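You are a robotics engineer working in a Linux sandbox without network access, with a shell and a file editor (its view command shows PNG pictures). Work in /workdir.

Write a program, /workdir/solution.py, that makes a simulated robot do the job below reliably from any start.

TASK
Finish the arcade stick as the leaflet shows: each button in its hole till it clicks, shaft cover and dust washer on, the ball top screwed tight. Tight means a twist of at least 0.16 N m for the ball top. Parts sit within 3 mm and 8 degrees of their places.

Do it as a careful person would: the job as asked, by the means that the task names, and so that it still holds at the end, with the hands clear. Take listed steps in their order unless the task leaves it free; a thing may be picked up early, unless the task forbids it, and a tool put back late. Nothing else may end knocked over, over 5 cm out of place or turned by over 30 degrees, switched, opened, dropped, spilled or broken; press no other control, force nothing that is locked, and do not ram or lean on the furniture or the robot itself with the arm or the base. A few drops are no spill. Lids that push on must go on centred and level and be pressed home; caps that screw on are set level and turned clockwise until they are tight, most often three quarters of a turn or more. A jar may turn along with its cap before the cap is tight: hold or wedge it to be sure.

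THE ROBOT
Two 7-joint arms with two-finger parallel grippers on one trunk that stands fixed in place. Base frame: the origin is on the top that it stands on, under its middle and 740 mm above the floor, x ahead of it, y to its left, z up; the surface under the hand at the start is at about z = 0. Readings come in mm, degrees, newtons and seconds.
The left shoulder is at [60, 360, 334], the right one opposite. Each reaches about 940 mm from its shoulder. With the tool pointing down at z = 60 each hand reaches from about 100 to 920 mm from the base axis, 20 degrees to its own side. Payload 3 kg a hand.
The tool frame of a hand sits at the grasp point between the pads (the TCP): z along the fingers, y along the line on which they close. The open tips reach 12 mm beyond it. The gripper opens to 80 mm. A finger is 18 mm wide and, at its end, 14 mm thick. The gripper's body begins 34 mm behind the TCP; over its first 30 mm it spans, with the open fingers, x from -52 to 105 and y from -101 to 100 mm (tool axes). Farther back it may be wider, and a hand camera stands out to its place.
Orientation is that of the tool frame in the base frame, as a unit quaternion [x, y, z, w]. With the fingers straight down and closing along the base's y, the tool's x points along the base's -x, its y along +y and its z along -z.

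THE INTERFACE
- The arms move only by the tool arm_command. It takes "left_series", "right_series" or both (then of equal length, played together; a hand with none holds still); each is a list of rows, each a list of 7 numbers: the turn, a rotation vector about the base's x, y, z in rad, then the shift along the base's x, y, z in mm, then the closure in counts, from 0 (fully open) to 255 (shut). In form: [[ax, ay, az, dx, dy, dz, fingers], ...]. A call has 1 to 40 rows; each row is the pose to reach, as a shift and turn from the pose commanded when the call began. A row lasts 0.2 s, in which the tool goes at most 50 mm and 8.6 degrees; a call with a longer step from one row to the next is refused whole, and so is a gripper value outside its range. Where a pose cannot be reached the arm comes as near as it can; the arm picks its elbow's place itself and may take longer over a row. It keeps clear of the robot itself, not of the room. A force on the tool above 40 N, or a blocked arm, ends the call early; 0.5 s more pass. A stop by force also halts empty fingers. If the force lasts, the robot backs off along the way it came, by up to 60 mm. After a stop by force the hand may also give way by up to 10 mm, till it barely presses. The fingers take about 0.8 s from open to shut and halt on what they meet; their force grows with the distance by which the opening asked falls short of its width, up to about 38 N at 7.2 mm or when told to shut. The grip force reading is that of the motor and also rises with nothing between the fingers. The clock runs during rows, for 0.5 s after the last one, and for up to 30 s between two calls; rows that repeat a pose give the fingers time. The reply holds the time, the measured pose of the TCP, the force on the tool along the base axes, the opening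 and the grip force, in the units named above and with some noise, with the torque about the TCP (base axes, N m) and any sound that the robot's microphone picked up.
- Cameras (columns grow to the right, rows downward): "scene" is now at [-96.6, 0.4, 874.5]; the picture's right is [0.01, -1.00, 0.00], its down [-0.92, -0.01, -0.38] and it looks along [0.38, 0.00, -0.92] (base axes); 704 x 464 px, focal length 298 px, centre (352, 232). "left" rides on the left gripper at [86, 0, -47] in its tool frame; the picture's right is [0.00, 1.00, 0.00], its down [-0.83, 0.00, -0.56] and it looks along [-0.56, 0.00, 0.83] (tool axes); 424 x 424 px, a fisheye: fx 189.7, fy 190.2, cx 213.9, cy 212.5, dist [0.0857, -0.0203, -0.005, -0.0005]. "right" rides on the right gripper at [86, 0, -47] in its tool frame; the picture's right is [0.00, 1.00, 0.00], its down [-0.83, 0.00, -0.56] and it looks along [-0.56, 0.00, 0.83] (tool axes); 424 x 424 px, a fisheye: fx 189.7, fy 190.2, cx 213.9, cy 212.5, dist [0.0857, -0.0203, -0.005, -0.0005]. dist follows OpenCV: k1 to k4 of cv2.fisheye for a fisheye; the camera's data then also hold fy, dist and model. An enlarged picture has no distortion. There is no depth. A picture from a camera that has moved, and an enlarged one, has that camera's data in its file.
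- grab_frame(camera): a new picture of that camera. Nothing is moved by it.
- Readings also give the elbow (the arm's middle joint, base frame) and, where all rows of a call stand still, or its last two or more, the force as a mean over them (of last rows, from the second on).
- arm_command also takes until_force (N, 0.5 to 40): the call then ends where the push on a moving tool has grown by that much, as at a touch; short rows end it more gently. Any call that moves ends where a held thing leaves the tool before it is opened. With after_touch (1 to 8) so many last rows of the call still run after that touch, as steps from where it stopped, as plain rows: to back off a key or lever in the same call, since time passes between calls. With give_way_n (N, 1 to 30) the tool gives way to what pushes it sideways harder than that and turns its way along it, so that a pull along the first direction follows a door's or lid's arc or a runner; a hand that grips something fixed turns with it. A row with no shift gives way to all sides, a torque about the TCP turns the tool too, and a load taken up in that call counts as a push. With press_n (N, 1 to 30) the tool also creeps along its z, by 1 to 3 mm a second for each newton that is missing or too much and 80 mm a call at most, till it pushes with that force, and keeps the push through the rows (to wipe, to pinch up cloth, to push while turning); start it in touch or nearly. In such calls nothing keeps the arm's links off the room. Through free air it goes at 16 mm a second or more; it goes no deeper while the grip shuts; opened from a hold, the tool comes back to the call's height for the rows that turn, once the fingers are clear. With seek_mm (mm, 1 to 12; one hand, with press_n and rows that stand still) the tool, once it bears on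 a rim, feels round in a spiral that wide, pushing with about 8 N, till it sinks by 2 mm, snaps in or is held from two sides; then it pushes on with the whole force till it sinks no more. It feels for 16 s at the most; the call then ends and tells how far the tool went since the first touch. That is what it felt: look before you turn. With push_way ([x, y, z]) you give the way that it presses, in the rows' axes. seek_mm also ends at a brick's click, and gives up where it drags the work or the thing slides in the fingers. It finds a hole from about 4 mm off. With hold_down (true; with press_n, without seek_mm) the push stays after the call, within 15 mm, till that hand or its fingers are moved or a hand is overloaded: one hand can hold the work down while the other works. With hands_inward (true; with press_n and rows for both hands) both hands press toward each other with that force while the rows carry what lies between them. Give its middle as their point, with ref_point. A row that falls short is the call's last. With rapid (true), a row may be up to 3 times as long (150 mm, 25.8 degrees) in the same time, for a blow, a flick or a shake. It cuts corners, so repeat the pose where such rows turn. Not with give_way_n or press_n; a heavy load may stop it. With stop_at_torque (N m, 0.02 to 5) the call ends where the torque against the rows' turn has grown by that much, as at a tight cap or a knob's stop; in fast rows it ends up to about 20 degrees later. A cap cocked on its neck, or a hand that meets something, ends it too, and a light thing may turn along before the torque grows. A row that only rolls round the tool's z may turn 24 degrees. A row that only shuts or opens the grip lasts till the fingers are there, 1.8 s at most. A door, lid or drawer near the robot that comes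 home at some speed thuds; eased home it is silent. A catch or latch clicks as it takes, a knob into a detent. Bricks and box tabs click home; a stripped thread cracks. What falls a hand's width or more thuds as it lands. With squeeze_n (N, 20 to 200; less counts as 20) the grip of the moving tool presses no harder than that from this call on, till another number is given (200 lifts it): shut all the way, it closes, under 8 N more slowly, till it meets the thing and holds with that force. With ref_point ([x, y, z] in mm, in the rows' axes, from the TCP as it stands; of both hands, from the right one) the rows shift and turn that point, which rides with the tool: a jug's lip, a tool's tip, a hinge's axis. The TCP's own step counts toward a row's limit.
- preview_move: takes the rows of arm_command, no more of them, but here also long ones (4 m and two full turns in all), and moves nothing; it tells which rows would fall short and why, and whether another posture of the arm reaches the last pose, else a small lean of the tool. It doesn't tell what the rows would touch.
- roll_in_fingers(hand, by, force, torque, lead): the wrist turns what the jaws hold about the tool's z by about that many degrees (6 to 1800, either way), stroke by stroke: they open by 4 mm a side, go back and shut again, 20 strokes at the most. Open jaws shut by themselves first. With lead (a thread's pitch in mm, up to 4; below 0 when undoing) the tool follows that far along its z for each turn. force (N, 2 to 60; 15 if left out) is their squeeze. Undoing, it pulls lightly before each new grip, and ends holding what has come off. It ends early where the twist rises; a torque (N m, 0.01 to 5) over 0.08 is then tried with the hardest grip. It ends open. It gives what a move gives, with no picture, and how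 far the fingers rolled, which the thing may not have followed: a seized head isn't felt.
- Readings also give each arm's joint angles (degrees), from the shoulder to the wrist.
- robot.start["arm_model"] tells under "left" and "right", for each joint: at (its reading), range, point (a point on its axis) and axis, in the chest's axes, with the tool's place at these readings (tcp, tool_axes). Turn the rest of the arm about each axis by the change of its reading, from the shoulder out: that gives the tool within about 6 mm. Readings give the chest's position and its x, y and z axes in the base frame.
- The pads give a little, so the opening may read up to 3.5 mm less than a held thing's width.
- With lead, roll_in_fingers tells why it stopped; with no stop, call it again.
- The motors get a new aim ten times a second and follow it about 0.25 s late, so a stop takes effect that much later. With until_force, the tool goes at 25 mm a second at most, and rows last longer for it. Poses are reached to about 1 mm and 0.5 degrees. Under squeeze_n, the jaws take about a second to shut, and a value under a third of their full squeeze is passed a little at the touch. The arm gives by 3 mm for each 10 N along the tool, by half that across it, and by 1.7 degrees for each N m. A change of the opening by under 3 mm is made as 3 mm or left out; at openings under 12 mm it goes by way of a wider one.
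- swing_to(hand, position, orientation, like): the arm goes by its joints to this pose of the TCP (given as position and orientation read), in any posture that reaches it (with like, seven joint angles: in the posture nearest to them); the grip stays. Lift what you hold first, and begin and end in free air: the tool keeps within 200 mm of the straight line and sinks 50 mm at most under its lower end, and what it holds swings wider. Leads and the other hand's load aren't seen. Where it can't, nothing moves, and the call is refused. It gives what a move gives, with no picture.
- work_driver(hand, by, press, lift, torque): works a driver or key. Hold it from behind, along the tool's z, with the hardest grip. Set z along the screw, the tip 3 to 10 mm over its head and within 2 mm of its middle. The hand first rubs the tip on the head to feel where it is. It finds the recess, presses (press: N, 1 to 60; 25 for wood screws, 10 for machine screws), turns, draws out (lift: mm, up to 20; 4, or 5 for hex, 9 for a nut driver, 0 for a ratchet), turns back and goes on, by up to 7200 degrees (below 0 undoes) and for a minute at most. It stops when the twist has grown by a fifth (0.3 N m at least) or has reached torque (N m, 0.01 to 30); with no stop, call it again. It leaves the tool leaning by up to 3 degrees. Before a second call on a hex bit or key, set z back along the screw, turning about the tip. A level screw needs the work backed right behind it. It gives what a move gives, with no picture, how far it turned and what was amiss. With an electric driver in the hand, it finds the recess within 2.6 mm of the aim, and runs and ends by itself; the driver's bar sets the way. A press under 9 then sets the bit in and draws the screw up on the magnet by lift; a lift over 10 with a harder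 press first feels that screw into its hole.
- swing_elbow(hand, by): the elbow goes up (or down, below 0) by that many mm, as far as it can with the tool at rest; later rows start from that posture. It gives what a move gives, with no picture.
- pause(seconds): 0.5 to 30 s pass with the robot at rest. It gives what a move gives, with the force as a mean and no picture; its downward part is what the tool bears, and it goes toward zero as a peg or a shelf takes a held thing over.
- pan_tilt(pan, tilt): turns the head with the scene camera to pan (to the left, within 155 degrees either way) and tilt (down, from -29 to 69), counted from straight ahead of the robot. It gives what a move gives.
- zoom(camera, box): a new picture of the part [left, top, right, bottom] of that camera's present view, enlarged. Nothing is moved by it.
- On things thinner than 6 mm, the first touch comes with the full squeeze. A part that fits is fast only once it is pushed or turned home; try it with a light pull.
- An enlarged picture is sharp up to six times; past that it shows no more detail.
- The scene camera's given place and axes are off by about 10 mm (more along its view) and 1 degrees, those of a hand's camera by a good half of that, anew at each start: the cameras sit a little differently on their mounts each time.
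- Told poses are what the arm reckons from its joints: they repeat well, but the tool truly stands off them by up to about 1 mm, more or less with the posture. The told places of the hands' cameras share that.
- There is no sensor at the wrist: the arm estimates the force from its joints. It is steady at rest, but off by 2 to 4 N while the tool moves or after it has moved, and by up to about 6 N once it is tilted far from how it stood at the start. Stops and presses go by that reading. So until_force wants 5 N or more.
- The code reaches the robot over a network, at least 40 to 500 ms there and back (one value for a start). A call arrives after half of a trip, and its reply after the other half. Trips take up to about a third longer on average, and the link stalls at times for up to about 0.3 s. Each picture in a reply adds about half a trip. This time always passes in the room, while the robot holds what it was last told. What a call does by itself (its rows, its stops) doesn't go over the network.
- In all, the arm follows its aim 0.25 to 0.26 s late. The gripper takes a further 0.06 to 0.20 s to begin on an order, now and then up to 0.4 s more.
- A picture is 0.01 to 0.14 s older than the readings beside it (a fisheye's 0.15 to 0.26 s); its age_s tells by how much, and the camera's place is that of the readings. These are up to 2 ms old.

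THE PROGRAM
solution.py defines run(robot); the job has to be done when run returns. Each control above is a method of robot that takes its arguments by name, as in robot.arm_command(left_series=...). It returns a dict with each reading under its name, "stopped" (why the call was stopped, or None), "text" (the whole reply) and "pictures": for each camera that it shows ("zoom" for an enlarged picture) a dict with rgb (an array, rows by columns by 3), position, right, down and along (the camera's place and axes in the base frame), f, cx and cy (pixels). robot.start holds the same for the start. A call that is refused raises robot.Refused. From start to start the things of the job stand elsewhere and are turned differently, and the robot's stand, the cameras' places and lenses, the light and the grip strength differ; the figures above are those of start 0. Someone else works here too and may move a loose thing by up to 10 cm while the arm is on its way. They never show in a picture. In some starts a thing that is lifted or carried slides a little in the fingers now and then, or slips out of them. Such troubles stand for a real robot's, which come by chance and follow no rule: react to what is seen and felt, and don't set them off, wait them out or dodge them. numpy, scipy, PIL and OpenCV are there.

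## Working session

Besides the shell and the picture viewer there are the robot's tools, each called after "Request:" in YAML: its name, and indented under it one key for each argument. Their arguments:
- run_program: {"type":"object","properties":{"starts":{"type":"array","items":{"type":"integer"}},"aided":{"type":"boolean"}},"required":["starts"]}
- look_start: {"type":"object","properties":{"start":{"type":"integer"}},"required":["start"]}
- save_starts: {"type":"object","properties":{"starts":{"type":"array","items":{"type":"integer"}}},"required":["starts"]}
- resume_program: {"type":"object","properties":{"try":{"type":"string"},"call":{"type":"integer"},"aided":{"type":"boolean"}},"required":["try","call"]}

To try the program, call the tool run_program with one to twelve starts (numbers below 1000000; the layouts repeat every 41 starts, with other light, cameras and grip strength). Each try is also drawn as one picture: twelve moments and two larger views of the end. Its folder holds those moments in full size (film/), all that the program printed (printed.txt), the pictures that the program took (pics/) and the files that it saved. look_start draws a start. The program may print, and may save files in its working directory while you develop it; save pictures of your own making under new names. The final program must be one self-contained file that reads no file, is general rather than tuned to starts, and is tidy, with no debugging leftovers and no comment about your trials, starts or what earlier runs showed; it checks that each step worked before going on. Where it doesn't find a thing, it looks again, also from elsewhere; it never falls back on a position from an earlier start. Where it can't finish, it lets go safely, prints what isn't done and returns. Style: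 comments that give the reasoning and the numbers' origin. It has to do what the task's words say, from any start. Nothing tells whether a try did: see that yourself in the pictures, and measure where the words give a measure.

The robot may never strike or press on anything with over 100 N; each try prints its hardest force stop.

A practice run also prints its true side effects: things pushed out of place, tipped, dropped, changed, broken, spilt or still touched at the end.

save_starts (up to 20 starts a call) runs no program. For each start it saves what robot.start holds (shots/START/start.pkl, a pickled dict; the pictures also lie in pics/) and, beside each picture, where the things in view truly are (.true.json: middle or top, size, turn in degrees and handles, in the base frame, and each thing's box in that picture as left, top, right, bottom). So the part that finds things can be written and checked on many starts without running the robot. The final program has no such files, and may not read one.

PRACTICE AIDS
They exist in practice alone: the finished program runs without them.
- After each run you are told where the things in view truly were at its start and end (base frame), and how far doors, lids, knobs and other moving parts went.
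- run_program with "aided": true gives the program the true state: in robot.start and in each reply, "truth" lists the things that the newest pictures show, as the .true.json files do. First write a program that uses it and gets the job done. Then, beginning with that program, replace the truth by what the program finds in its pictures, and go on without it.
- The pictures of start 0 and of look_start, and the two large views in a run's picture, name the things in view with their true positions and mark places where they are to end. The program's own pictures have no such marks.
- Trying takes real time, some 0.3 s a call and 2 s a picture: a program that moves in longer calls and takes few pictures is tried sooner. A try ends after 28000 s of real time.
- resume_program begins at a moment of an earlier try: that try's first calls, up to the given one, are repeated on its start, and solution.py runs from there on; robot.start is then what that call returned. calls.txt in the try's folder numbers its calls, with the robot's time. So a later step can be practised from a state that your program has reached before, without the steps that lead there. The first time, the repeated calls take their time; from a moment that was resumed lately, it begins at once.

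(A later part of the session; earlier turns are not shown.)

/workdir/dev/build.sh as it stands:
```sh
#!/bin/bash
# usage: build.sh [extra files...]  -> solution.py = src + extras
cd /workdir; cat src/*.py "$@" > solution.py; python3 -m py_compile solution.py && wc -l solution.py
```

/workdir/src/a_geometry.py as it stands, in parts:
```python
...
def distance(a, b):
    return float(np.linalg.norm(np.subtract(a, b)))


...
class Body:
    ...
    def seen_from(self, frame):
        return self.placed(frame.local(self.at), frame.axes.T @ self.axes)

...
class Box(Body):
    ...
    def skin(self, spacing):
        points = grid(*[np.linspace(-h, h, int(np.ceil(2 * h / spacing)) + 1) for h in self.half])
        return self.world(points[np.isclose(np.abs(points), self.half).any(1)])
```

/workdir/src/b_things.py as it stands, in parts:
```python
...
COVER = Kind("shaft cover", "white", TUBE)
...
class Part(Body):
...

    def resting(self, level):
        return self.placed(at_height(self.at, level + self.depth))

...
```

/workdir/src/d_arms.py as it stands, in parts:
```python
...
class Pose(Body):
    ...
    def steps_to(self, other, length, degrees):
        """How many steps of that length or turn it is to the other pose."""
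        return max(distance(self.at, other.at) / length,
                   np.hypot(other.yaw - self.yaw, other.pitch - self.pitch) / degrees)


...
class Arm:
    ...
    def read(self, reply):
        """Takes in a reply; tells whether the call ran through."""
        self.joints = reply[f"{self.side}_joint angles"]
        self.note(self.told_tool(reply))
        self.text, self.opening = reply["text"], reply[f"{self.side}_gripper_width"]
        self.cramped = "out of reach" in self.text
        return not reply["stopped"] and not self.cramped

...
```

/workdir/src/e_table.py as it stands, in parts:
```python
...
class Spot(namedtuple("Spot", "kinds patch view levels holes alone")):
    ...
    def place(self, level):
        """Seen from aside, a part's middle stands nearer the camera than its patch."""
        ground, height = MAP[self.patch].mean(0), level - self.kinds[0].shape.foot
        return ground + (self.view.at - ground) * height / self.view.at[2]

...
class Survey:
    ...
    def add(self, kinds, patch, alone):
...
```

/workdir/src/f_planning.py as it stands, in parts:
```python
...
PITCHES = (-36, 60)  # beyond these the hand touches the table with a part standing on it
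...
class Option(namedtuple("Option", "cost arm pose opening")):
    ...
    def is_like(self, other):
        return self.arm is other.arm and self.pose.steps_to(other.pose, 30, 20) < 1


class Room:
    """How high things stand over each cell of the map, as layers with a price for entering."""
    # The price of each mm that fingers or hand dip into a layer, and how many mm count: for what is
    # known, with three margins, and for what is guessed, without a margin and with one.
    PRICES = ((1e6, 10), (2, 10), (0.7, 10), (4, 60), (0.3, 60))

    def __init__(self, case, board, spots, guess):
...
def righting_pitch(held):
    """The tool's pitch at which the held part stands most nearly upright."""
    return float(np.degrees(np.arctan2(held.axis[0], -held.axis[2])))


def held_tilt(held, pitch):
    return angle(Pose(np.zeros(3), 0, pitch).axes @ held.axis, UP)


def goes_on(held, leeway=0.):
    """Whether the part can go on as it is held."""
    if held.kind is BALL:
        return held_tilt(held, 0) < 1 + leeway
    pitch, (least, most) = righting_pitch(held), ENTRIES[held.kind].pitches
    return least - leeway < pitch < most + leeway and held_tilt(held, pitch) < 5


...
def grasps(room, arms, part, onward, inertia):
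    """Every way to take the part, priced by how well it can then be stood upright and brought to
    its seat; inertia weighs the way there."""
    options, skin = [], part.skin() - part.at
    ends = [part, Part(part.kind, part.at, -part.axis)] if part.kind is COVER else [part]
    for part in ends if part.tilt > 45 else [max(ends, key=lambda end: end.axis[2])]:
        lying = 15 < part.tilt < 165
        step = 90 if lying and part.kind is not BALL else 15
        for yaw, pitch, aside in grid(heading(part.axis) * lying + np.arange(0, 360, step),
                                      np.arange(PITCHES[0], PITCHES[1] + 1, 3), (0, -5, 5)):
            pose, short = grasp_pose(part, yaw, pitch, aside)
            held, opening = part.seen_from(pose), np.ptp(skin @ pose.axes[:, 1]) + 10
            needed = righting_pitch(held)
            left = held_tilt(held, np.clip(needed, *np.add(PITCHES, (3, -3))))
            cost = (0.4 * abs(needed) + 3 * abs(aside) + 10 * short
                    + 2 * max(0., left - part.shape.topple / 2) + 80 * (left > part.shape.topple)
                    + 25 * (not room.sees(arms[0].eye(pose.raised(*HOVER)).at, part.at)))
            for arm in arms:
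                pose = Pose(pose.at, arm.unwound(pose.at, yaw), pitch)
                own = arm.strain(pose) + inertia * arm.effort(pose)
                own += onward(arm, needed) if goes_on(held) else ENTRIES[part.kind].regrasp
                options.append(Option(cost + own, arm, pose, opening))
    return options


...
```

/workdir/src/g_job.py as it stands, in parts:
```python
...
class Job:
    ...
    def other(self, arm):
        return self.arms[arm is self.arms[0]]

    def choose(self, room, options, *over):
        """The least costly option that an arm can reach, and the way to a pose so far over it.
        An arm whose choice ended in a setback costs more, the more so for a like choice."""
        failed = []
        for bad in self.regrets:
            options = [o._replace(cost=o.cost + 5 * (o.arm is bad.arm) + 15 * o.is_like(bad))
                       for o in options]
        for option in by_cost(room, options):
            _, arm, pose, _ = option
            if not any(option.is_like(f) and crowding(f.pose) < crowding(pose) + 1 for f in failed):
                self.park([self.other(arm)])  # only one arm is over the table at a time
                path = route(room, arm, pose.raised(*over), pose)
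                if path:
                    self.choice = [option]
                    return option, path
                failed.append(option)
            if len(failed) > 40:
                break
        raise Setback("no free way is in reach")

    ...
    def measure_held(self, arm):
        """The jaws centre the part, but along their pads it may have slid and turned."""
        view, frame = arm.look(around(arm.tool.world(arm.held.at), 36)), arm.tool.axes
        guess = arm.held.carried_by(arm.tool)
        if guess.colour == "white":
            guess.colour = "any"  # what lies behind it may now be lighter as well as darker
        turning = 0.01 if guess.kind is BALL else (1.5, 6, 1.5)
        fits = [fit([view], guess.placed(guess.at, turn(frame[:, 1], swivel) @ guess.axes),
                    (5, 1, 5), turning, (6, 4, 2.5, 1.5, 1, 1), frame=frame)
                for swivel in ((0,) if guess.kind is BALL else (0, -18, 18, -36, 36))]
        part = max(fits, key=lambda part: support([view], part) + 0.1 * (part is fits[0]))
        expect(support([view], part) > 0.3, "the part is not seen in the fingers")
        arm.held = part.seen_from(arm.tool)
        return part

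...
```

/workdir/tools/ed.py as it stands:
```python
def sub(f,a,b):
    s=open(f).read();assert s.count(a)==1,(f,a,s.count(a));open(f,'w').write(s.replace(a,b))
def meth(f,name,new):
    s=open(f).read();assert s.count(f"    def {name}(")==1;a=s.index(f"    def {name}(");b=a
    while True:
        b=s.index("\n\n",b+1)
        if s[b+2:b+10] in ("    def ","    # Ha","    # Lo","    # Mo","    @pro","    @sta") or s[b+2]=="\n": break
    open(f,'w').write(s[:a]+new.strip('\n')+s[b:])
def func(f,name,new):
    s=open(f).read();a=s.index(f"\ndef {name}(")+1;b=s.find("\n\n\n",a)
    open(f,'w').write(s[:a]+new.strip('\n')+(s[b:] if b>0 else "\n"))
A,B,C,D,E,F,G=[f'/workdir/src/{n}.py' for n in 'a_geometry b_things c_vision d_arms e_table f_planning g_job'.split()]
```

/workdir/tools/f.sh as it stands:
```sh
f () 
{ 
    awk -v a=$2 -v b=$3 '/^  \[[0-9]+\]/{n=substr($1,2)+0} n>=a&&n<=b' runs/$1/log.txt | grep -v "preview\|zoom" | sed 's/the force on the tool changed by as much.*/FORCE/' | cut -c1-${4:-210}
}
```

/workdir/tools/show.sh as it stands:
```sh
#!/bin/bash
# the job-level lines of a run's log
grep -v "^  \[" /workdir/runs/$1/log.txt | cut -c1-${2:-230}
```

```bash
cd /workdir; tools/show.sh 028_start17 200 | sed -n 12,90p; . tools/f.sh; f 028_start17 62 75
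```

```text
CHOOSE right [361.47 271.1   15.62] yaw 109 pitch -21.0 cost 409.6 best 66.1 crowd 0.0 way [135, 135, 73]
EXAMINE shaft cover spot off [-5.95 -1.46  7.5 ] true tilt 90 | found shaft cover [361.82 270.32   6.39] tilt 89.0 off [ 0.82 -0.68  0.39] true tilt 90 [('sha', 7, 0.93), ('sha', 16, 0.93)]
CHOOSE right [360.18 275.02  15.77] yaw 109 pitch -24.0 cost 436.1 best 73.8 crowd 0.0 way [135, 135, 72]
!!! Setback: the fingers met something
=== STEP 7 shaft cover
SURVEY red(152,-211) red(306,-316) red(392,-213) red(414,26) yel(239,213) gre(416,-154) blu(85,-167) blu(380,-359) dus(333,224) sha(355,270) sha(424,477) sha(428,351) sha(430,436) board [332.47 224.16
LOCATE [354.99 269.53  13.5 ] 0.56 alone 0.78 [0]
PROSPECTS [261.06  62.78] [16. 19.  8. 15. 13.] [13. 13.  0. 13. 13.]
CHOOSE left [354.99 267.16  28.13] yaw -90 pitch 42.0 cost 55.7 best 8.4 crowd 0.0 way [399, 135, 79]
EXAMINE shaft cover spot off [-6.01 -1.47  7.5 ] true tilt 90 | found shaft cover [361.49 270.71   6.45] tilt 89.9 off [ 0.49 -0.29  0.45] true tilt 90 [('sha', 7, 0.89), ('sha', 16, 0.89)]
CHOOSE left [360.01 275.06  16.32] yaw -71 pitch 30.0 cost 443.7 best 49.4 crowd 0.0 way [135, 135, 71]
EXAMINE shaft cover spot off [-6.01 -1.47  7.5 ] true tilt 90 | found shaft cover [361.5  270.69   6.47] tilt 89.7 off [ 0.5  -0.31  0.47] true tilt 90 [('sha', 7, 0.69), ('sha', 16, 0.69)]
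CHOOSE left [360.01 275.03  16.28] yaw -71 pitch 30.0 cost 449.6 best 55.9 crowd 0.0 way [135, 135, 71]
!!! Setback: the fingers met something
=== STEP 7 shaft cover
SURVEY red(152,-211) red(306,-316) red(392,-213) red(414,26) yel(239,213) gre(416,-154) blu(85,-167) blu(380,-359) dus(333,224) sha(355,270) sha(424,477) sha(428,351) sha(430,436) board [332.44 224.2 
LOCATE [354.92 269.5   13.5 ] 0.62 alone 0.78 [0]
PROSPECTS [261.06  62.78] [16. 19.  8. 15. 13.] [13. 13.  0. 13. 13.]
CHOOSE right [354.92 268.93  27.63] yaw 90 pitch -15.0 cost 59.9 best 8.4 crowd 0.0 way [400, 135, 86]
EXAMINE shaft cover spot off [-6.08 -1.5   7.5 ] true tilt 90 | found shaft cover [361.55 270.19   6.43] tilt 88.6 off [ 0.55 -0.81  0.43] true tilt 90 [('sha', 7, 0.88), ('sha', 16, 0.88)]
CHOOSE right [359.96 274.9   15.73] yaw 109 pitch -24.0 cost 449.8 best 65.5 crowd 0.0 way [135, 135, 72]
EXAMINE shaft cover spot off [-6.08 -1.5   7.5 ] true tilt 90 | found shaft cover [361.98 269.86   6.37] tilt 88.9 off [ 0.98 -1.14  0.37] true tilt 90 [('sha', 7, 0.92), ('sha', 16, 0.92)]
CHOOSE right [360.35 274.56  15.75] yaw 109 pitch -24.0 cost 450.9 best 73.6 crowd 0.0 way [135, 135, 72]
!!! Setback: the fingers met something
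=== STEP 7 shaft cover
SURVEY red(152,-211) red(306,-316) red(393,-213) red(414,26) yel(239,213) gre(416,-154) blu(85,-167) blu(380,-359) dus(333,224) sha(355,270) sha(424,477) sha(428,351) board [332.47 224.2   -0.  ]
LOCATE [354.91 269.54  13.5 ] 0.57 alone 0.78 [0]
PROSPECTS [261.06  62.78] [16. 19.  8. 15. 13.] [13. 13.  0. 13. 13.]
CHOOSE left [354.91 267.17  28.13] yaw -90 pitch 42.0 cost 60.7 best 8.4 crowd 0.0 way [399, 135, 79]
EXAMINE shaft cover spot off [-6.09 -1.46  7.5 ] true tilt 90 | found shaft cover [361.65 270.94   6.44] tilt 89.9 off [ 0.65 -0.06  0.44] true tilt 90 [('sha', 7, 0.89), ('sha', 16, 0.9)]
CHOOSE left [360.16 275.29  16.32] yaw -71 pitch 30.0 cost 463.9 best 49.5 crowd 0.0 way [135, 135, 71]
EXAMINE shaft cover spot off [-6.09 -1.46  7.5 ] true tilt 90 | found shaft cover [361.61 270.56   6.47] tilt 90.0 off [ 0.61 -0.44  0.47] true tilt 90 [('sha', 7, 0.67), ('sha', 16, 0.67)]
CHOOSE left [360.11 274.91  16.36] yaw -71 pitch 30.0 cost 470.5 best 56.2 crowd 0.0 way [135, 135, 71]
!!! Setback: the fingers met something
=== STEP 7 shaft cover
SURVEY red(152,-211) red(306,-316) red(393,-213) red(414,26) yel(239,213) gre(416,-154) blu(85,-167) blu(380,-359) dus(333,224) sha(355,270) sha(424,477) sha(428,351) sha(430,436) board [332.47 224.17
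LOCATE [354.99 269.53  13.5 ] 0.56 alone 0.78 [0]
PROSPECTS [261.06  62.78] [16. 19.  8. 15. 13.] [13. 13.  0. 13. 13.]
CHOOSE right [354.99 268.96  27.63] yaw 90 pitch -15.0 cost 64.9 best 8.4 crowd 0.0 way [399, 135, 86]
EXAMINE shaft cover spot off [-6.01 -1.47  7.5 ] true tilt 90 | found shaft cover [361.47 270.35   6.42] tilt 88.6 off [ 0.47 -0.65  0.42] true tilt 90 [('sha', 7, 0.89), ('sha', 16, 0.9)]
CHOOSE right [359.89 275.07  15.7 ] yaw 109 pitch -24.0 cost 470.1 best 65.3 crowd 0.0 way [135, 135, 72]
EXAMINE shaft cover spot off [-6.01 -1.47  7.5 ] true tilt 90 | found shaft cover [361.96 270.05   6.38] tilt 89.0 off [ 0.96 -0.95  0.38] true tilt 90 [('sha', 7, 0.93), ('sha', 16, 0.93)]
CHOOSE right [360.33 274.75  15.76] yaw 109 pitch -24.0 cost 483.6 best 73.8 crowd 0.0 way [135, 135, 72]
!!! Setback: the fingers met something
=== STEP 7 shaft cover
SURVEY red(152,-211) red(306,-316) red(392,-213) red(414,26) yel(239,213) gre(416,-154) blu(85,-167) blu(380,-360) dus(333,224) sha(355,269) sha(424,477) sha(428,351) board [332.41 224.16  -0.  ]
LOCATE [354.93 269.48  13.5 ] 0.56 alone 0.78 [0]
PROSPECTS [261.06  62.78] [16. 19.  8. 15. 13.] [13. 13.  0. 13. 13.]
CHOOSE left [354.93 267.11  28.13] yaw -90 pitch 42.0 cost 65.7 best 8.4 crowd 0.0 way [399, 135, 79]
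EXAMINE shaft cover spot off [-6.07 -1.52  7.5 ] true tilt 90 | found shaft cover [361.64 270.97   6.44] tilt 90.0 off [ 0.64 -0.03  0.44] true tilt 90 [('sha', 7, 0.89), ('sha', 16, 0.89)]
CHOOSE left [361.48 271.42  15.86] yaw 109 pitch -21.0 cost 472.3 best 49.5 crowd 0.0 way [135, 135, 73]
EXAMINE shaft cover spot off [-6.07 -1.52  7.5 ] true tilt 90 | found shaft cover [361.32 270.39   6.52] tilt 89.2 off [ 0.32 -0.61  0.52] true tilt 90 [('sha', 7, 0.94), ('sha', 16, 0.94)]
CHOOSE left [361.17 270.83  15.76] yaw 109 pitch -21.0 cost 462.9 best 105.7 crowd 0.0 way [135, 135, 73]
CHOOSE left [ 285.29 -215.3    18.2 ] yaw -225 pitch -30.0 cost 464.5 best 320.3 crowd 0.0 way [300, 300, 48]
=== STEP 7 shaft cover
SURVEY red(152,-211) red(306,-316) red(392,-213) red(414,26) yel(239,213) gre(416,-153) blu(85,-167) blu(380,-359) sha(283,-215) dus(333,224) sha(424,477) sha(428,351) sha(430,436) board [332.47 224.1
LOCATE [ 282.86 -215.39   13.5 ] 0.91 alone 1.0 [0]
PROSPECTS [261.06  62.78] [16. 19.  8. 15. 13.] [13. 13.  0. 13. 13.]
CHOOSE left [ 282.96 -215.42   27.51] yaw -15 pitch 3.0 cost 25.0 best 15.0 crowd 0.0 way [399, 135, 87]
EXAMINE shaft cover spot off [-1.14  0.61  7.5 ] true tilt 90 | found shaft cover [ 284.72 -215.85    6.31] tilt 89.0 off [0.72 0.15 0.31] true tilt 90 [('sha', 7, 0.81), ('sha', 16, 0.82)]
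CHOOSE left [ 289.87 -220.88   15.85] yaw -224 pitch -27.0 cost 198.3 best 65.6 crowd 0.0 way [135, 135, 72]
EXAMINE shaft cover spot off [-1.14  0.61  7.5 ] true tilt 90 | found shaft cover [ 285.56 -215.98    6.19] tilt 89.1 off [1.56 0.02 0.19] true tilt 90 [('sha', 7, 0.94), ('sha', 16, 0.94)]
CHOOSE left [ 287.98 -218.37   16.59] yaw -225 pitch -27.0 cost 102.6 best 57.7 crowd 0.0 way [135, 135, 72]
CHOOSE left [ 421.01 -290.36   17.73] yaw -15 pitch -30.0 cost 466.2 best 337.5 crowd 0.0 way [100, 100, 47]
=== STEP 7 shaft cover
SURVEY red(152,-211) red(306,-316) red(392,-213) red(414,26) yel(239,213) gre(416,-153) blu(85,-167) blu(380,-360) dus(333,224) sha(423,-290) sha(424,477) sha(428,351) sha(429,436) board [332.47 224.1
LOCATE [ 423.38 -289.9    13.5 ] 0.91 alone 1.0 [0]
PROSPECTS [261.06  62.78] [16. 19.  8. 15. 13.] [13. 13.  0. 13. 13.]
CHOOSE right [ 423.49 -289.9    27.51] yaw 0 pitch 3.0 cost 23.5 best 8.5 crowd 0.0 way [399, 135, 87]
EXAMINE shaft cover spot off [-2.62  2.1   7.5 ] true tilt 90 | found shaft cover [ 425.68 -292.      6.4 ] tilt 89.9 off [-0.32 -0.    0.4 ] true tilt 90 [('sha', 7, 0.84), ('sha', 16, 0.84)]
CHOOSE left [ 418.7  -290.24   16.16] yaw -14 pitch -27.0 cost 129.0 best 49.0 crowd 0.0 way [399, 135, 72]
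EXAMINE shaft cover spot off [-2.62  2.1   7.5 ] true tilt 90 | found shaft cover [ 425.55 -292.13    6.19] tilt 89.2 off [-0.45 -0.13  0.19] true tilt 90 [('sha', 7, 0.93), ('sha', 16, 0.93)]
CHOOSE left [ 418.57 -290.33   15.79] yaw -14 pitch -27.0 cost 91.5 best 74.8 crowd 0.0 way [135, 135, 71]
CHOOSE left [ 472.66 -314.06   22.02] yaw -180 pitch 57.0 cost 53.9 best 10.8 crowd 0.0 way [100, 100, 100, 100, 52]
=== STEP 7 shaft cover
SURVEY red(152,-211) red(306,-316) red(393,-213) red(414,26) yel(239,213) gre(416,-153) blu(85,-167) blu(380,-360) dus(333,224) sha(424,477) sha(428,351) sha(430,436) sha(484,-316) board [332.45 224.2
LOCATE [ 483.74 -315.84   13.5 ] 0.79 alone 1.0 [0]
PROSPECTS [261.06  62.78] [16. 19.  8. 15. 13.] [13. 13.  0. 13. 13.]
CHOOSE right [ 483.74 -315.84   27.5 ] yaw 30 pitch 0.0 cost 20.2 best 4.3 crowd 0.0 way [399, 135, 87]
  [62] 106.5s arm r 5 {'until_force': 12} at [355.6, 257.0, 86.4] f [0.0, -0.1, -0.3] tz 0.21 w 23.1 
EXAMINE shaft cover spot off [-5.95 -1.46  7.5 ] true tilt 90 | found shaft cover [361.62 270.65   6.48] tilt 88.8 off [ 0.62 -0.35  0.48] true tilt 90 [('sha', 7, 0.92), ('sha', 16, 0.91)]
CHOOSE right [361.47 271.1   15.62] yaw 109 pitch -21.0 cost 409.6 best 66.1 crowd 0.0 way [135, 135, 73]
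  [65] 109.2s arm r 4  at [355.3, 257.0, 135.3] f [-0.6, -0.8, -0.4] tz -0.21 w 23.1 
  [66] 111.0s arm r 6  at [373.1, 237.0, 134.8] f [-0.5, -0.4, 0.4] tz -0.06 w 23.1 
  [67] 114.5s arm r 6 {'until_force': 12} at [365.8, 259.4, 72.4] f [-0.3, -2.3, 2.9] tz 0.22 w 23.1 
EXAMINE shaft cover spot off [-5.95 -1.46  7.5 ] true tilt 90 | found shaft cover [361.82 270.32   6.39] tilt 89.0 off [ 0.82 -0.68  0.39] true tilt 90 [('sha', 7, 0.93), ('sha', 16, 0.93)]
CHOOSE right [360.18 275.02  15.77] yaw 109 pitch -24.0 cost 436.1 best 73.8 crowd 0.0 way [135, 135, 72]
  [70] 116.9s arm r 3  at [365.0, 260.9, 73.8] f [-0.1, -1.2, 1.0] tz -0.06 w 23.1 
  [71] 118.7s arm r 6  at [359.8, 275.2, 40.4] f [-0.7, -0.8, 2.0] tz -0.09 w 23.1 
  [72] 121.0s arm r 10 {'until_force': 8} at [360.6, 274.8, 24.6] f [0.0, -0.7, 2.5] tz 0.17 w 23.1 stopped in row 8 (right hand): FORCE
!!! Setback: the fingers met something
  [73] 121.9s arm l 1  at [329.6, 659.7, 400.2] f [1.7, 1.6, 0.2] tz 0.26 w 80.1 
  [74] 122.7s arm r 1  at [360.6, 274.8, 24.6] f [0.8, -0.1, 2.2] tz 0.17 w 23.3 
=== STEP 7 shaft cover
```

```bash
cd /workdir; cat > /tmp/e.py <<'EOF'
exec(open('/workdir/tools/ed.py').read())
sub(B,"""    def resting(self, level):
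""","""    def ends(self):
        \"\"\"Cover and washer are alike at both ends, so either may count as the top.\"\"\"
        return [self, Part(self.kind, self.at, -self.axis)] if self.shape.bore else [self]

    def resting(self, level):
""")
sub(F,"""    options, skin = [], part.skin() - part.at
    ends = [part, Part(part.kind, part.at, -part.axis)] if part.kind is COVER else [part]
""","""    options, skin, ends = [], part.skin() - part.at, part.ends()
""")
sub(F,"""            left = held_tilt(held, np.clip(needed, *np.add(PITCHES, (3, -3))))
""","""            left = least_tilt(held)
""")
sub(F,"""def goes_on(held, leeway=0.):
""","""def least_tilt(held):
    \"\"\"How nearly upright the hand can stand the part on the table, with 3 degrees to spare.\"\"\"
    return held_tilt(held, np.clip(righting_pitch(held), PITCHES[0] + 3, PITCHES[1] - 3))


def goes_on(held, leeway=0.):
""")
sub(G,"""        held = part.seen_from(arm.tool)
        arm.held = held.placed""","""        held = min(part.seen_from(arm.tool).ends(), key=least_tilt)
        arm.held = held.placed""")
sub(F,"""        return self.arm is other.arm and self.pose.steps_to(other.pose, 30, 20) < 1
""","""        return self.arm is other.arm and self.pose.steps_to(other.pose, 30, 20) < 1

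    def regret(self, bad):
        \"\"\"What it costs more once another has ended in a setback: a little for the same arm, more
        for a like pose, and most for putting the fingers of either arm in the very same place.\"\"\"
        same = (distance(self.pose.at, bad.pose.at) < 2
                and abs(self.pose.axes[:, 1] @ bad.pose.axes[:, 1]) > 0.99)
        return 5 * (self.arm is bad.arm) + 15 * self.is_like(bad) + 40 * same
""")
sub(G,'''        """The least costly option that an arm can reach, and the way to a pose so far over it.
        An arm whose choice ended in a setback costs more, the more so for a like choice."""
        failed = []
        for bad in self.regrets:
            options = [o._replace(cost=o.cost + 5 * (o.arm is bad.arm) + 15 * o.is_like(bad))
                       for o in options]
''','''        """The least costly option that an arm can reach, and the way to a pose so far over it."""
        failed = []
        options = [o._replace(cost=o.cost + sum(map(o.regret, self.regrets))) for o in options]
''')
EOF
python3 /tmp/e.py; python3 dev/t26.py | head -3; dev/build.sh dev/hook.py dev/trace.py
```

```text
0.2725486755371094
('right', 109, -21.0) [361.15 271.25  15.93] 413 [ 0.    9.5  10.06  0.   73.05] [ 0.    0.    0.    0.   35.07]
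('right', 109, -24.0) [359.68 275.5   16.12] 430 [ 0.    0.36  9.5  12.18 92.18] [ 0.    0.    0.    2.79 33.64]
1863 solution.py
```

Request:
run_program:
  starts: [1,8,10,11,12,13]
  aided: true

```text
start 1: the program ran to its end; ended at 1205 s after 516 calls; force stops 3, the hardest at 40 N; side effects: none; picture: runs/029_start1/film.png
truly, at the start (base frame, mm): arcade stick case middle [204.0, -72.0, 45.0], turned 106.0 degrees; shaft cover middle [364.0, 55.0, 14.0], turned -48.0 degrees; dust washer middle [310.0, 182.0, 23.0], turned -88.0 degrees; large blue button middle [218.0, -312.0, 14.0], turned -44.0 degrees; large yellow button middle [89.0, 135.0, 14.0], turned 17.0 degrees; large red button middle [361.0, -377.0, 14.0], turned -109.0 degrees; large green button middle [406.0, -170.0, 14.0], turned -33.0 degrees; large red button middle [327.0, -288.0, 14.0], turned -27.0 degrees; large blue button middle [434.0, -259.0, 14.0], turned 112.0 degrees; small orange button middle [514.0, 213.0, 14.0], turned -36.0 degrees; ball top middle [193.0, 122.0, 16.0], turned 42.0 degrees; arcade stick leaflet middle [585.0, -114.0, 133.0], turned -93.0 degrees; hard drive middle [408.0, 267.0, 54.0], turned -90.0 degrees; hard drive middle [408.0, 305.0, 54.0], turned -90.0 degrees; hard drive middle [408.0, 343.0, 54.0], turned -90.0 degrees; hard drive middle [408.0, 381.0, 54.0], turned -90.0 degrees
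truly, at the end (base frame, mm): arcade stick case middle [204.0, -72.0, 45.0], turned 106.0 degrees; shaft cover middle [233.0, -144.0, 66.0], turned -111.0 degrees; dust washer middle [233.0, -144.0, 53.0], turned -88.0 degrees; large blue button middle [196.0, 15.0, 47.0], turned -103.0 degrees; large yellow button middle [167.0, -32.0, 47.0], turned 18.0 degrees; large red button middle [158.0, 4.0, 47.0], turned -94.0 degrees; large green button middle [227.0, -57.0, 47.0], turned -47.0 degrees; large red button middle [205.0, -23.0, 47.0], turned -26.0 degrees; large blue button middle [189.0, -64.0, 47.0], turned 69.0 degrees; small orange button middle [154.0, -109.0, 47.0], turned -36.0 degrees; ball top middle [233.0, -144.0, 97.0], turned -85.0 degrees; server frame middle [320.0, 585.0, 25.0], turned -90.0 degrees; drive spacer middle [465.0, 585.0, 10.0], turned -90.0 degrees; game server leaflet middle [619.0, 585.0, 133.0], turned -90.0 degrees
[303] Setback: no orange button is at [464. 525.]
[516] The arcade stick is finished.

start 8: the program ran to its end; ended at 1011 s after 517 calls; force stops 0; side effects: none; picture: runs/029_start8/film.png
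truly, at the start (base frame, mm): arcade stick case middle [212.0, -98.0, 45.0], turned 4.0 degrees; shaft cover middle [425.0, 203.0, 14.0], turned -140.0 degrees; dust washer middle [293.0, 172.0, 23.0], turned -90.0 degrees; large blue button middle [408.0, 74.0, 14.0], turned -28.0 degrees; large yellow button middle [215.0, 59.0, 14.0], turned -149.0 degrees; large red button middle [417.0, -11.0, 14.0], turned -111.0 degrees; large green button middle [391.0, -317.0, 14.0], turned -148.0 degrees; large red button middle [254.0, -378.0, 14.0], turned 141.0 degrees; large blue button middle [248.0, -304.0, 14.0], turned -40.0 degrees; small orange button middle [128.0, 101.0, 14.0], turned -150.0 degrees; ball top middle [301.0, 49.0, 16.0], turned 52.0 degrees; arcade stick leaflet middle [562.0, -76.0, 133.0], turned -92.0 degrees
truly, at the end (base frame, mm): arcade stick case middle [212.0, -97.0, 45.0], turned 3.0 degrees; shaft cover middle [135.0, -110.0, 66.0], turned -133.0 degrees; dust washer middle [135.0, -110.0, 53.0], turned -90.0 degrees; large blue button middle [223.0, -85.0, 47.0], turned -59.0 degrees; large yellow button middle [259.0, -70.0, 47.0], turned -143.0 degrees; large red button middle [296.0, -70.0, 47.0], turned -112.0 degrees; large green button middle [221.0, -124.0, 47.0], turned -148.0 degrees; large red button middle [260.0, -109.0, 47.0], turned 171.0 degrees; large blue button middle [299.0, -109.0, 47.0], turned -41.0 degrees; small orange button middle [186.0, -41.0, 47.0], turned -119.0 degrees; ball top middle [134.0, -110.0, 97.0], turned 40.0 degrees; server frame middle [270.0, 585.0, 25.0], turned -90.0 degrees; game server leaflet middle [569.0, 585.0, 133.0], turned -90.0 degrees; drive spacer middle [415.0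, 585.0, 10.0], turned -90.0 degrees; hard drive middle [358.0, 381.0, 54.0], turned -90.0 degrees
[517] The arcade stick is finished.

start 10: the program ran to its end; ended at 1030 s after 467 calls; force stops 2, the hardest at 40 N; side effects: none; picture: runs/029_start10/film.png
truly, at the start (base frame, mm): arcade stick case middle [237.0, 87.0, 45.0], turned -161.0 degrees; shaft cover middle [222.0, 350.0, 14.0], turned -141.0 degrees; dust washer middle [317.0, 332.0, 23.0], turned -75.0 degrees; large blue button middle [279.0, -206.0, 14.0], turned -48.0 degrees; large yellow button middle [225.0, 248.0, 14.0], turned -4.0 degrees; large red button middle [164.0, -173.0, 14.0], turned -116.0 degrees; large green button middle [241.0, -85.0, 14.0], turned 56.0 degrees; large red button middle [417.0, -231.0, 14.0], turned -4.0 degrees; large blue button middle [408.0, -102.0, 14.0], turned 149.0 degrees; small orange button middle [437.0, 140.0, 14.0], turned -43.0 degrees; ball top middle [444.0, 284.0, 16.0], turned -103.0 degrees; arcade stick leaflet middle [608.0, 47.0, 133.0], turned -89.0 degrees; hard drive middle [408.0, 493.0, 54.0], turned -90.0 degrees; hard drive middle [408.0, 455.0, 54.0], turned -90.0 degrees; hard drive middle [408.0, 531.0, 54.0], turned -90.0 degrees; hard drive middle [408.0, 417.0, 54.0], turned -90.0 degrees
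truly, at the end (base frame, mm): arcade stick case middle [237.0, 87.0, 45.0], turned -161.0 degrees; shaft cover middle [308.0, 121.0, 66.0], turned -125.0 degrees; dust washer middle [308.0, 121.0, 53.0], turned -75.0 degrees; large blue button middle [151.0, 75.0, 47.0], turned -62.0 degrees; large yellow button middle [199.0, 48.0, 47.0], turned -4.0 degrees; large red button middle [188.0, 86.0, 47.0], turned -160.0 degrees; large green button middle [221.0, 110.0, 47.0], turned 55.0 degrees; large red button middle [164.0, 38.0, 47.0], turned 32.0 degrees; large blue button middle [230.0, 72.0, 47.0], turned 180.0 degrees; small orange button middle [277.0, 40.0, 47.0], turned -59.0 degrees; ball top middle [308.0, 121.0, 97.0], turned 14.0 degrees; hard drive middle [408.0, 531.0, 54.0], turned -90.0 degrees; thumb nut middle [334.0, 531.0, 26.0], turned -90.0 degrees; hard drive middle [408.0, 493.0, 54.0], turned -90.0 degrees; server frame middle [320.0, 735.0, 25.0], turned -90.0 degrees; large heat sink middle [272.0, 519.0, 35.0], turned -90.0 degrees
[467] The arcade stick is finished.

start 11: the program ran to its end; ended at 1088 s after 489 calls; force stops 1, the hardest at 40 N; side effects: none; picture: runs/029_start11/film.png
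truly, at the start (base frame, mm): arcade stick case middle [312.0, 42.0, 45.0], turned -89.0 degrees; dust washer middle [319.0, 290.0, 23.0], turned -94.0 degrees; large blue button middle [155.0, -21.0, 14.0], turned -171.0 degrees; large yellow button middle [166.0, 197.0, 14.0], turned 122.0 degrees; large red button middle [444.0, -293.0, 14.0], turned -83.0 degrees; large green button middle [400.0, -207.0, 14.0], turned -131.0 degrees; large red button middle [231.0, -192.0, 14.0], turned -178.0 degrees; large blue button middle [167.0, -156.0, 14.0], turned -104.0 degrees; small orange button middle [463.0, -70.0, 14.0], turned 118.0 degrees; ball top middle [444.0, 105.0, 16.0], turned -143.0 degrees; hard drive middle [408.0, 367.0, 54.0], turned -90.0 degrees; hard drive middle [408.0, 405.0, 54.0], turned -90.0 degrees; hard drive middle [408.0, 443.0, 54.0], turned -90.0 degrees; hard drive middle [408.0, 481.0, 54.0], turned -90.0 degrees; arcade stick leaflet middle [604.0, -12.0, 133.0], turned -89.0 degrees; antenna middle [334.0, 361.0, 47.0], turned -90.0 degrees
truly, at the end (base frame, mm): arcade stick case middle [326.0, -6.0, 45.0], turned -90.0 degrees; shaft cover middle [318.0, 73.0, 66.0], turned 172.0 degrees; dust washer middle [318.0, 72.0, 53.0], turned -95.0 degrees; large blue button middle [338.0, -18.0, 47.0], turned -171.0 degrees; large yellow button middle [350.0, -55.0, 47.0], turned 124.0 degrees; large red button middle [348.0, -92.0, 47.0], turned -80.0 degrees; large green button middle [299.0, -14.0, 47.0], turned -115.0 degrees; large red button middle [311.0, -53.0, 47.0], turned -178.0 degrees; large blue button middle [309.0, -92.0, 47.0], turned -104.0 degrees; small orange button middle [384.0, 16.0, 47.0], turned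 118.0 degrees; ball top middle [318.0, 72.0, 97.0], turned 120.0 degrees; server frame middle [320.0, 685.0, 25.0], turned -90.0 degrees; hard drive middle [408.0, 481.0, 54.0], turned -90.0 degrees; thumb nut middle [334.0, 481.0, 26.0], turned -90.0 degrees; drive spacer middle [465.0, 685.0, 10.0], turned -90.0 degrees; hard drive middle [408.0, 443.0, 54.0], turned -90.0 degrees
[27] Setback: the views of the case disagree
[231] Setback: no red button is at [446. 106.]
[489] The arcade stick is finished.

start 12: the program ran to its end; ended at 990 s after 468 calls; force stops 0; side effects: none; picture: runs/029_start12/film.png
truly, at the start (base frame, mm): arcade stick case middle [356.0, 61.0, 45.0], turned -102.0 degrees; shaft cover middle [240.0, 303.0, 14.0], turned 137.0 degrees; dust washer middle [425.0, 330.0, 23.0], turned -100.0 degrees; large blue button middle [338.0, -187.0, 14.0], turned -84.0 degrees; large yellow button middle [344.0, 324.0, 14.0], turned -70.0 degrees; large red button middle [119.0, -24.0, 14.0], turned -168.0 degrees; large green button middle [189.0, 69.0, 14.0], turned 63.0 degrees; large red button middle [422.0, -161.0, 14.0], turned 95.0 degrees; large blue button middle [154.0, -146.0, 14.0], turned 88.0 degrees; small orange button middle [190.0, 8.0, 14.0], turned 112.0 degrees; ball top middle [164.0, 190.0, 16.0], turned -93.0 degrees; arcade stick leaflet middle [615.0, 88.0, 133.0], turned -91.0 degrees; hard drive middle [408.0, 493.0, 54.0], turned -90.0 degrees; hard drive middle [408.0, 531.0, 54.0], turned -90.0 degrees; hard drive middle [408.0, 455.0, 54.0], turned -90.0 degrees; hard drive middle [408.0, 417.0, 54.0], turned -90.0 degrees
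truly, at the end (base frame, mm): arcade stick case middle [355.0, 61.0, 45.0], turned -102.0 degrees; shaft cover middle [364.0, 139.0, 66.0], turned 152.0 degrees; dust washer middle [363.0, 140.0, 53.0], turned -100.0 degrees; large blue button middle [321.0, -20.0, 47.0], turned -83.0 degrees; large yellow button middle [369.0, 8.0, 47.0], turned -71.0 degrees; large red button middle [359.0, -28.0, 47.0], turned -78.0 degrees; large green button middle [327.0, 59.0, 47.0], turned 64.0 degrees; large red button middle [331.0, 18.0, 47.0], turned 116.0 degrees; large blue button middle [365.0, 47.0, 47.0], turned 88.0 degrees; small orange button middle [417.0, 71.0, 47.0], turned 110.0 degrees; ball top middle [363.0, 139.0, 97.0], turned -72.0 degrees; hard drive middle [408.0, 531.0, 54.0], turned -90.0 degrees; thumb nut middle [334.0, 531.0, 26.0], turned -90.0 degrees; hard drive middle [408.0, 493.0, 54.0], turned -90.0 degrees; server frame middle [320.0, 735.0, 25.0], turned -90.0 degrees; large heat sink middle [272.0, 519.0, 35.0], turned -90.0 degrees
[468] The arcade stick is finished.

start 13: the program ran to its end; ended at 954 s after 451 calls; force stops 1, the hardest at 40 N; side effects: none; picture: runs/029_start13/film.png
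truly, at the start (base frame, mm): arcade stick case middle [320.0, 35.0, 45.0], turned -90.0 degrees; shaft cover middle [447.0, -81.0, 14.0], turned 159.0 degrees; dust washer middle [333.0, 276.0, 23.0], turned -92.0 degrees; large blue button middle [185.0, -213.0, 14.0], turned 33.0 degrees; large yellow button middle [216.0, 260.0, 14.0], turned -169.0 degrees; large red button middle [271.0, -192.0, 14.0], turned 110.0 degrees; large green button middle [278.0, -267.0, 14.0], turned 77.0 degrees; large red button middle [151.0, -41.0, 14.0], turned 66.0 degrees; large blue button middle [400.0, -184.0, 14.0], turned -2.0 degrees; small orange button middle [120.0, 29.0, 14.0], turned 110.0 degrees; ball top middle [474.0, 241.0, 16.0], turned -115.0 degrees; arcade stick leaflet middle [606.0, -15.0, 133.0], turned -87.0 degrees; hard drive middle [408.0, 367.0, 54.0], turned -90.0 degrees; hard drive middle [408.0, 405.0, 54.0], turned -90.0 degrees; hard drive middle [408.0, 443.0, 54.0], turned -90.0 degrees; hard drive middle [408.0, 481.0, 54.0], turned -90.0 degrees
truly, at the end (base frame, mm): arcade stick case middle [320.0, 35.0, 45.0], turned -90.0 degrees; shaft cover middle [311.0, 113.0, 66.0], turned 174.0 degrees; dust washer middle [312.0, 113.0, 53.0], turned -92.0 degrees; large blue button middle [303.0, -51.0, 47.0], turned 32.0 degrees; large yellow button middle [344.0, -14.0, 47.0], turned -168.0 degrees; large red button middle [305.0, -12.0, 47.0], turned 110.0 degrees; large green button middle [293.0, 27.0, 47.0], turned 77.0 degrees; large red button middle [342.0, -51.0, 47.0], turned 65.0 degrees; large blue button middle [332.0, 23.0, 47.0], turned 12.0 degrees; small orange button middle [378.0, 57.0, 47.0], turned 6.0 degrees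; ball top middle [312.0, 113.0, 97.0], turned 173.0 degrees; server frame middle [320.0, 685.0, 25.0], turned -90.0 degrees; hard drive middle [408.0, 481.0, 54.0], turned -90.0 degrees; thumb nut middle [334.0, 481.0, 26.0], turned -90.0 degrees; drive spacer middle [465.0, 685.0, 10.0], turned -90.0 degrees; hard drive middle [408.0, 443.0, 54.0], turned -90.0 degrees
[451] The arcade stick is finished.
```

```bash
cd /workdir; python3 tools/stats.py 029; tools/show.sh 029_start11 220 | head -14; tools/show.sh 029_start1 220 | grep -A14 "STEP 6" | head -40; cat tools/stats.py
```

```text
029_start1    1      1      1s     1s     1s     1s     2!1    1      1      2      OK 1205.2 ['67']
029_start10   1      1      1      1      1      1      1      2      1      1      OK 1029.5 ['61']
029_start11   1      1      1s     1      2!1    1      1      2      1      1      OK 1088.4 ['72']
029_start12   2      1s     1      1      1s     1      1      1      1      1      OK 989.6 ['65']
029_start13   1s     1      1      1      1      1      2      1      1      1      OK 953.7 ['61']
029_start8    1      1      1      1      2      1      1      1      1      1      OK 1011.0 ['66']
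SURVEY red(225,-185) red(434,-285) red(437,108) red(455,-66) red(457,648) yel(162,198) gre(392,-200) blu(152,-16) blu(164,-151) sha(103,242) dus(314,291) sha(480,444) board [313.74 289.99  -0.  ]
CALIB [22.42  9.19  9.93] [ 0.98  2.5  -1.21] [337.51  21.29  52.5 ] -87.69 [0.54, 0.08, 0.07, 0.71] [([327.0, -6.0, 45.0], -90.0)]
!!! Setback: the views of the case disagree
SURVEY red(224,-185) red(434,-285) red(441,108) red(455,-66) red(457,647) yel(162,198) gre(392,-200) blu(152,-16) blu(164,-151) sha(103,242) dus(314,291) sha(480,444) board [313.75 290.02  -0.  ]
CALIB [ 5.63  1.08 11.29] [ 0.24 -0.28 -0.02] [327.52  -5.74  52.5 ] -90.03 [0.79, 0.84, 0.85, 0.87] [([327.0, -6.0, 45.0], -90.0)]
SURVEY red(225,-185) red(434,-285) red(441,108) red(455,-66) red(457,648) yel(162,198) gre(392,-200) blu(152,-16) blu(164,-151) sha(103,242) dus(314,291) sha(478,402) sha(480,444) board [313.76 290.03  -0.  ]
CALIB [-4.79 -1.35  4.11] [ 0.1   0.67 -0.05] [325.72  -6.83  52.5 ] -89.69 [0.86, 0.9, 0.87, 0.81] [([327.0, -6.0, 45.0], -90.0)]
CALIB [ 5.99 -2.84 -8.37] [ 0.   -0.03 -0.7 ] [325.72  -6.83  52.5 ] -89.69 [0.94] [([327.0, -6.0, 45.0], -90.0)]
=== STEP 0 red button
SURVEY red(231,-193) red(445,-292) red(446,106) red(454,640) red(456,675) red(463,-70) yel(163,193) gre(402,-207) blu(156,-23) blu(170,-160) sha(104,237) dus(315,289) board [315.37 288.82  -0.  ]
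LOCATE [ 445.47 -292.46   14.5 ] 1.89 alone 1.0 [0]
PROSPECTS [348.18 -92.71] [2. 2. 2. 2. 2.] [3. 2. 0. 0. 0.]
CHOOSE right [ 445.47 -292.46   30.2 ] yaw -15 pitch 0.0 cost 4.4 best 4.4 crowd 0.0 way [400, 135, 90]
EXAMINE red button spot off [1.47 0.54 0.5 ] true tilt 0 | found red button [ 442.85 -292.91   14.11] tilt 0.8 off [-1.15  0.09  0.11] true tilt 0 [('red', 7, 0.77), ('red', 16, 0.77), ('bal', 7, 0.41), ('bal', 16, 0.41)
=== STEP 6 orange button
SURVEY bal(194,120) bal(464,525) bal(513,207) dus(312,179) sha(366,52) dus(475,408) dus(475,286) dus(477,327) board [311.47 178.81  -0.  ]
LOCATE [464.03 525.36  15.5 ] 1.07 alone 1.0 [0]
PROSPECTS [ 155.27 -110.29] [1. 0. 0. 0. 0.] [30. 30. 30. 30. 30.]
CHOOSE left [464.03 525.03  30.25] yaw 90 pitch -9.0 cost 248.7 best 3.4 crowd 0.0 way [399, 135, 89]
EXAMINE orange button spot off [-49.97 312.36   1.5 ] true tilt 0 | found orange button [464.61 544.96  12.94] tilt 84.6 off [-49.39 331.96  -1.06] true tilt 0 [('bal', 7, 0.01), ('bal', 16, 0.03), ('ora', 7, 0.17), ('or
!!! Setback: no orange button is at [464. 525.]
=== STEP 6 orange button
SURVEY bal(194,121) bal(464,525) bal(513,206) dus(312,179) sha(367,52) dus(474,408) dus(476,286) sha(483,331) board [311.47 178.78  -0.  ]
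LOCATE [513.34 206.42  15.5 ] 0.99 alone 1.0 [0]
PROSPECTS [ 155.27 -110.29] [1. 0. 0. 0. 0.] [30. 30. 30. 30. 30.]
CHOOSE left [513.34 206.42  30.2 ] yaw -90 pitch 0.0 cost 12.9 best 5.0 crowd 0.0 way [399, 135, 90]
EXAMINE orange button spot off [-0.66 -6.58  1.5 ] true tilt 0 | found orange button [513.49 212.29  14.38] tilt 0.4 off [-0.51 -0.71  0.38] true tilt 0 [('bal', 7, 0.25), ('bal', 16, 0.25), ('ora', 7, 0.75), ('ora', 16,
CHOOSE left [513.55 212.07  30.1 ] yaw -90 pitch 6.0 cost 9.8 best 2.5 crowd 0.0 way [135, 135, 89]
CHOOSE left [ 155.36 -109.76   76.08] yaw -90 pitch 6.0 cost 10.3 best 5.3 crowd 0.0 way [100, 104, 104]
HELD [-2.59  0.06 15.62] axis [ 0.11  0.01 -0.99] support 0.85 off [-0.45 -1.02 -0.2 ] true tilt 0
CASE [203.05 -72.65  52.5 ] 106.82 moved [-1.31 -0.28 -0.  ] support 0.77
CASE [202.89 -72.55  52.5 ] 106.83 moved [-0.16  0.09 -0.  ] support 0.73
SEATED orange button -1.03 off [-0.25 -0.4  -0.4 ] true tilt 0
=== STEP 7 shaft cover
SURVEY bal(194,121) bal(464,525) dus(312,179) sha(366,52) dus(474,409) dus(476,286) dus(477,327) board [311.42 178.78  -0.  ]
LOCATE [365.9   51.66  13.5 ] 0.97 alone 1.0 [0]
import sys,re,glob
for d in sorted(sum((glob.glob(f'/workdir/runs/{p}_*') for p in sys.argv[1:]),[])):
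    try: L=open(d+'/log.txt').read().split('=== STEP ')[1:]
    except FileNotFoundError: continue
    if not L: continue
    S={}
    for s in L:
        k=int(s[0]);e=S.setdefault(k,[0,0,0,0]);e[0]+=1;e[1]+=s.count('seek_mm');e[2]+=s.count('!!! Setback');e[3]+=s.count('\nHELD')
    t=re.findall(r'\] ([\d.]+)s ',L[-1]) if L else ['0']
    print(d.split('/')[-1].ljust(13),' '.join((f"{e[0]}"+('s'*e[1] if e[1]<4 else f's{e[1]}')+(f"!{e[2]}" if e[2] else '')).ljust(6) for k,e in S.items()),'OK' if 'is finished' in L[-1] else 'FAIL',t[-1] if t else '',re.findall(r'CPU (\d+)',L[-1]))
```

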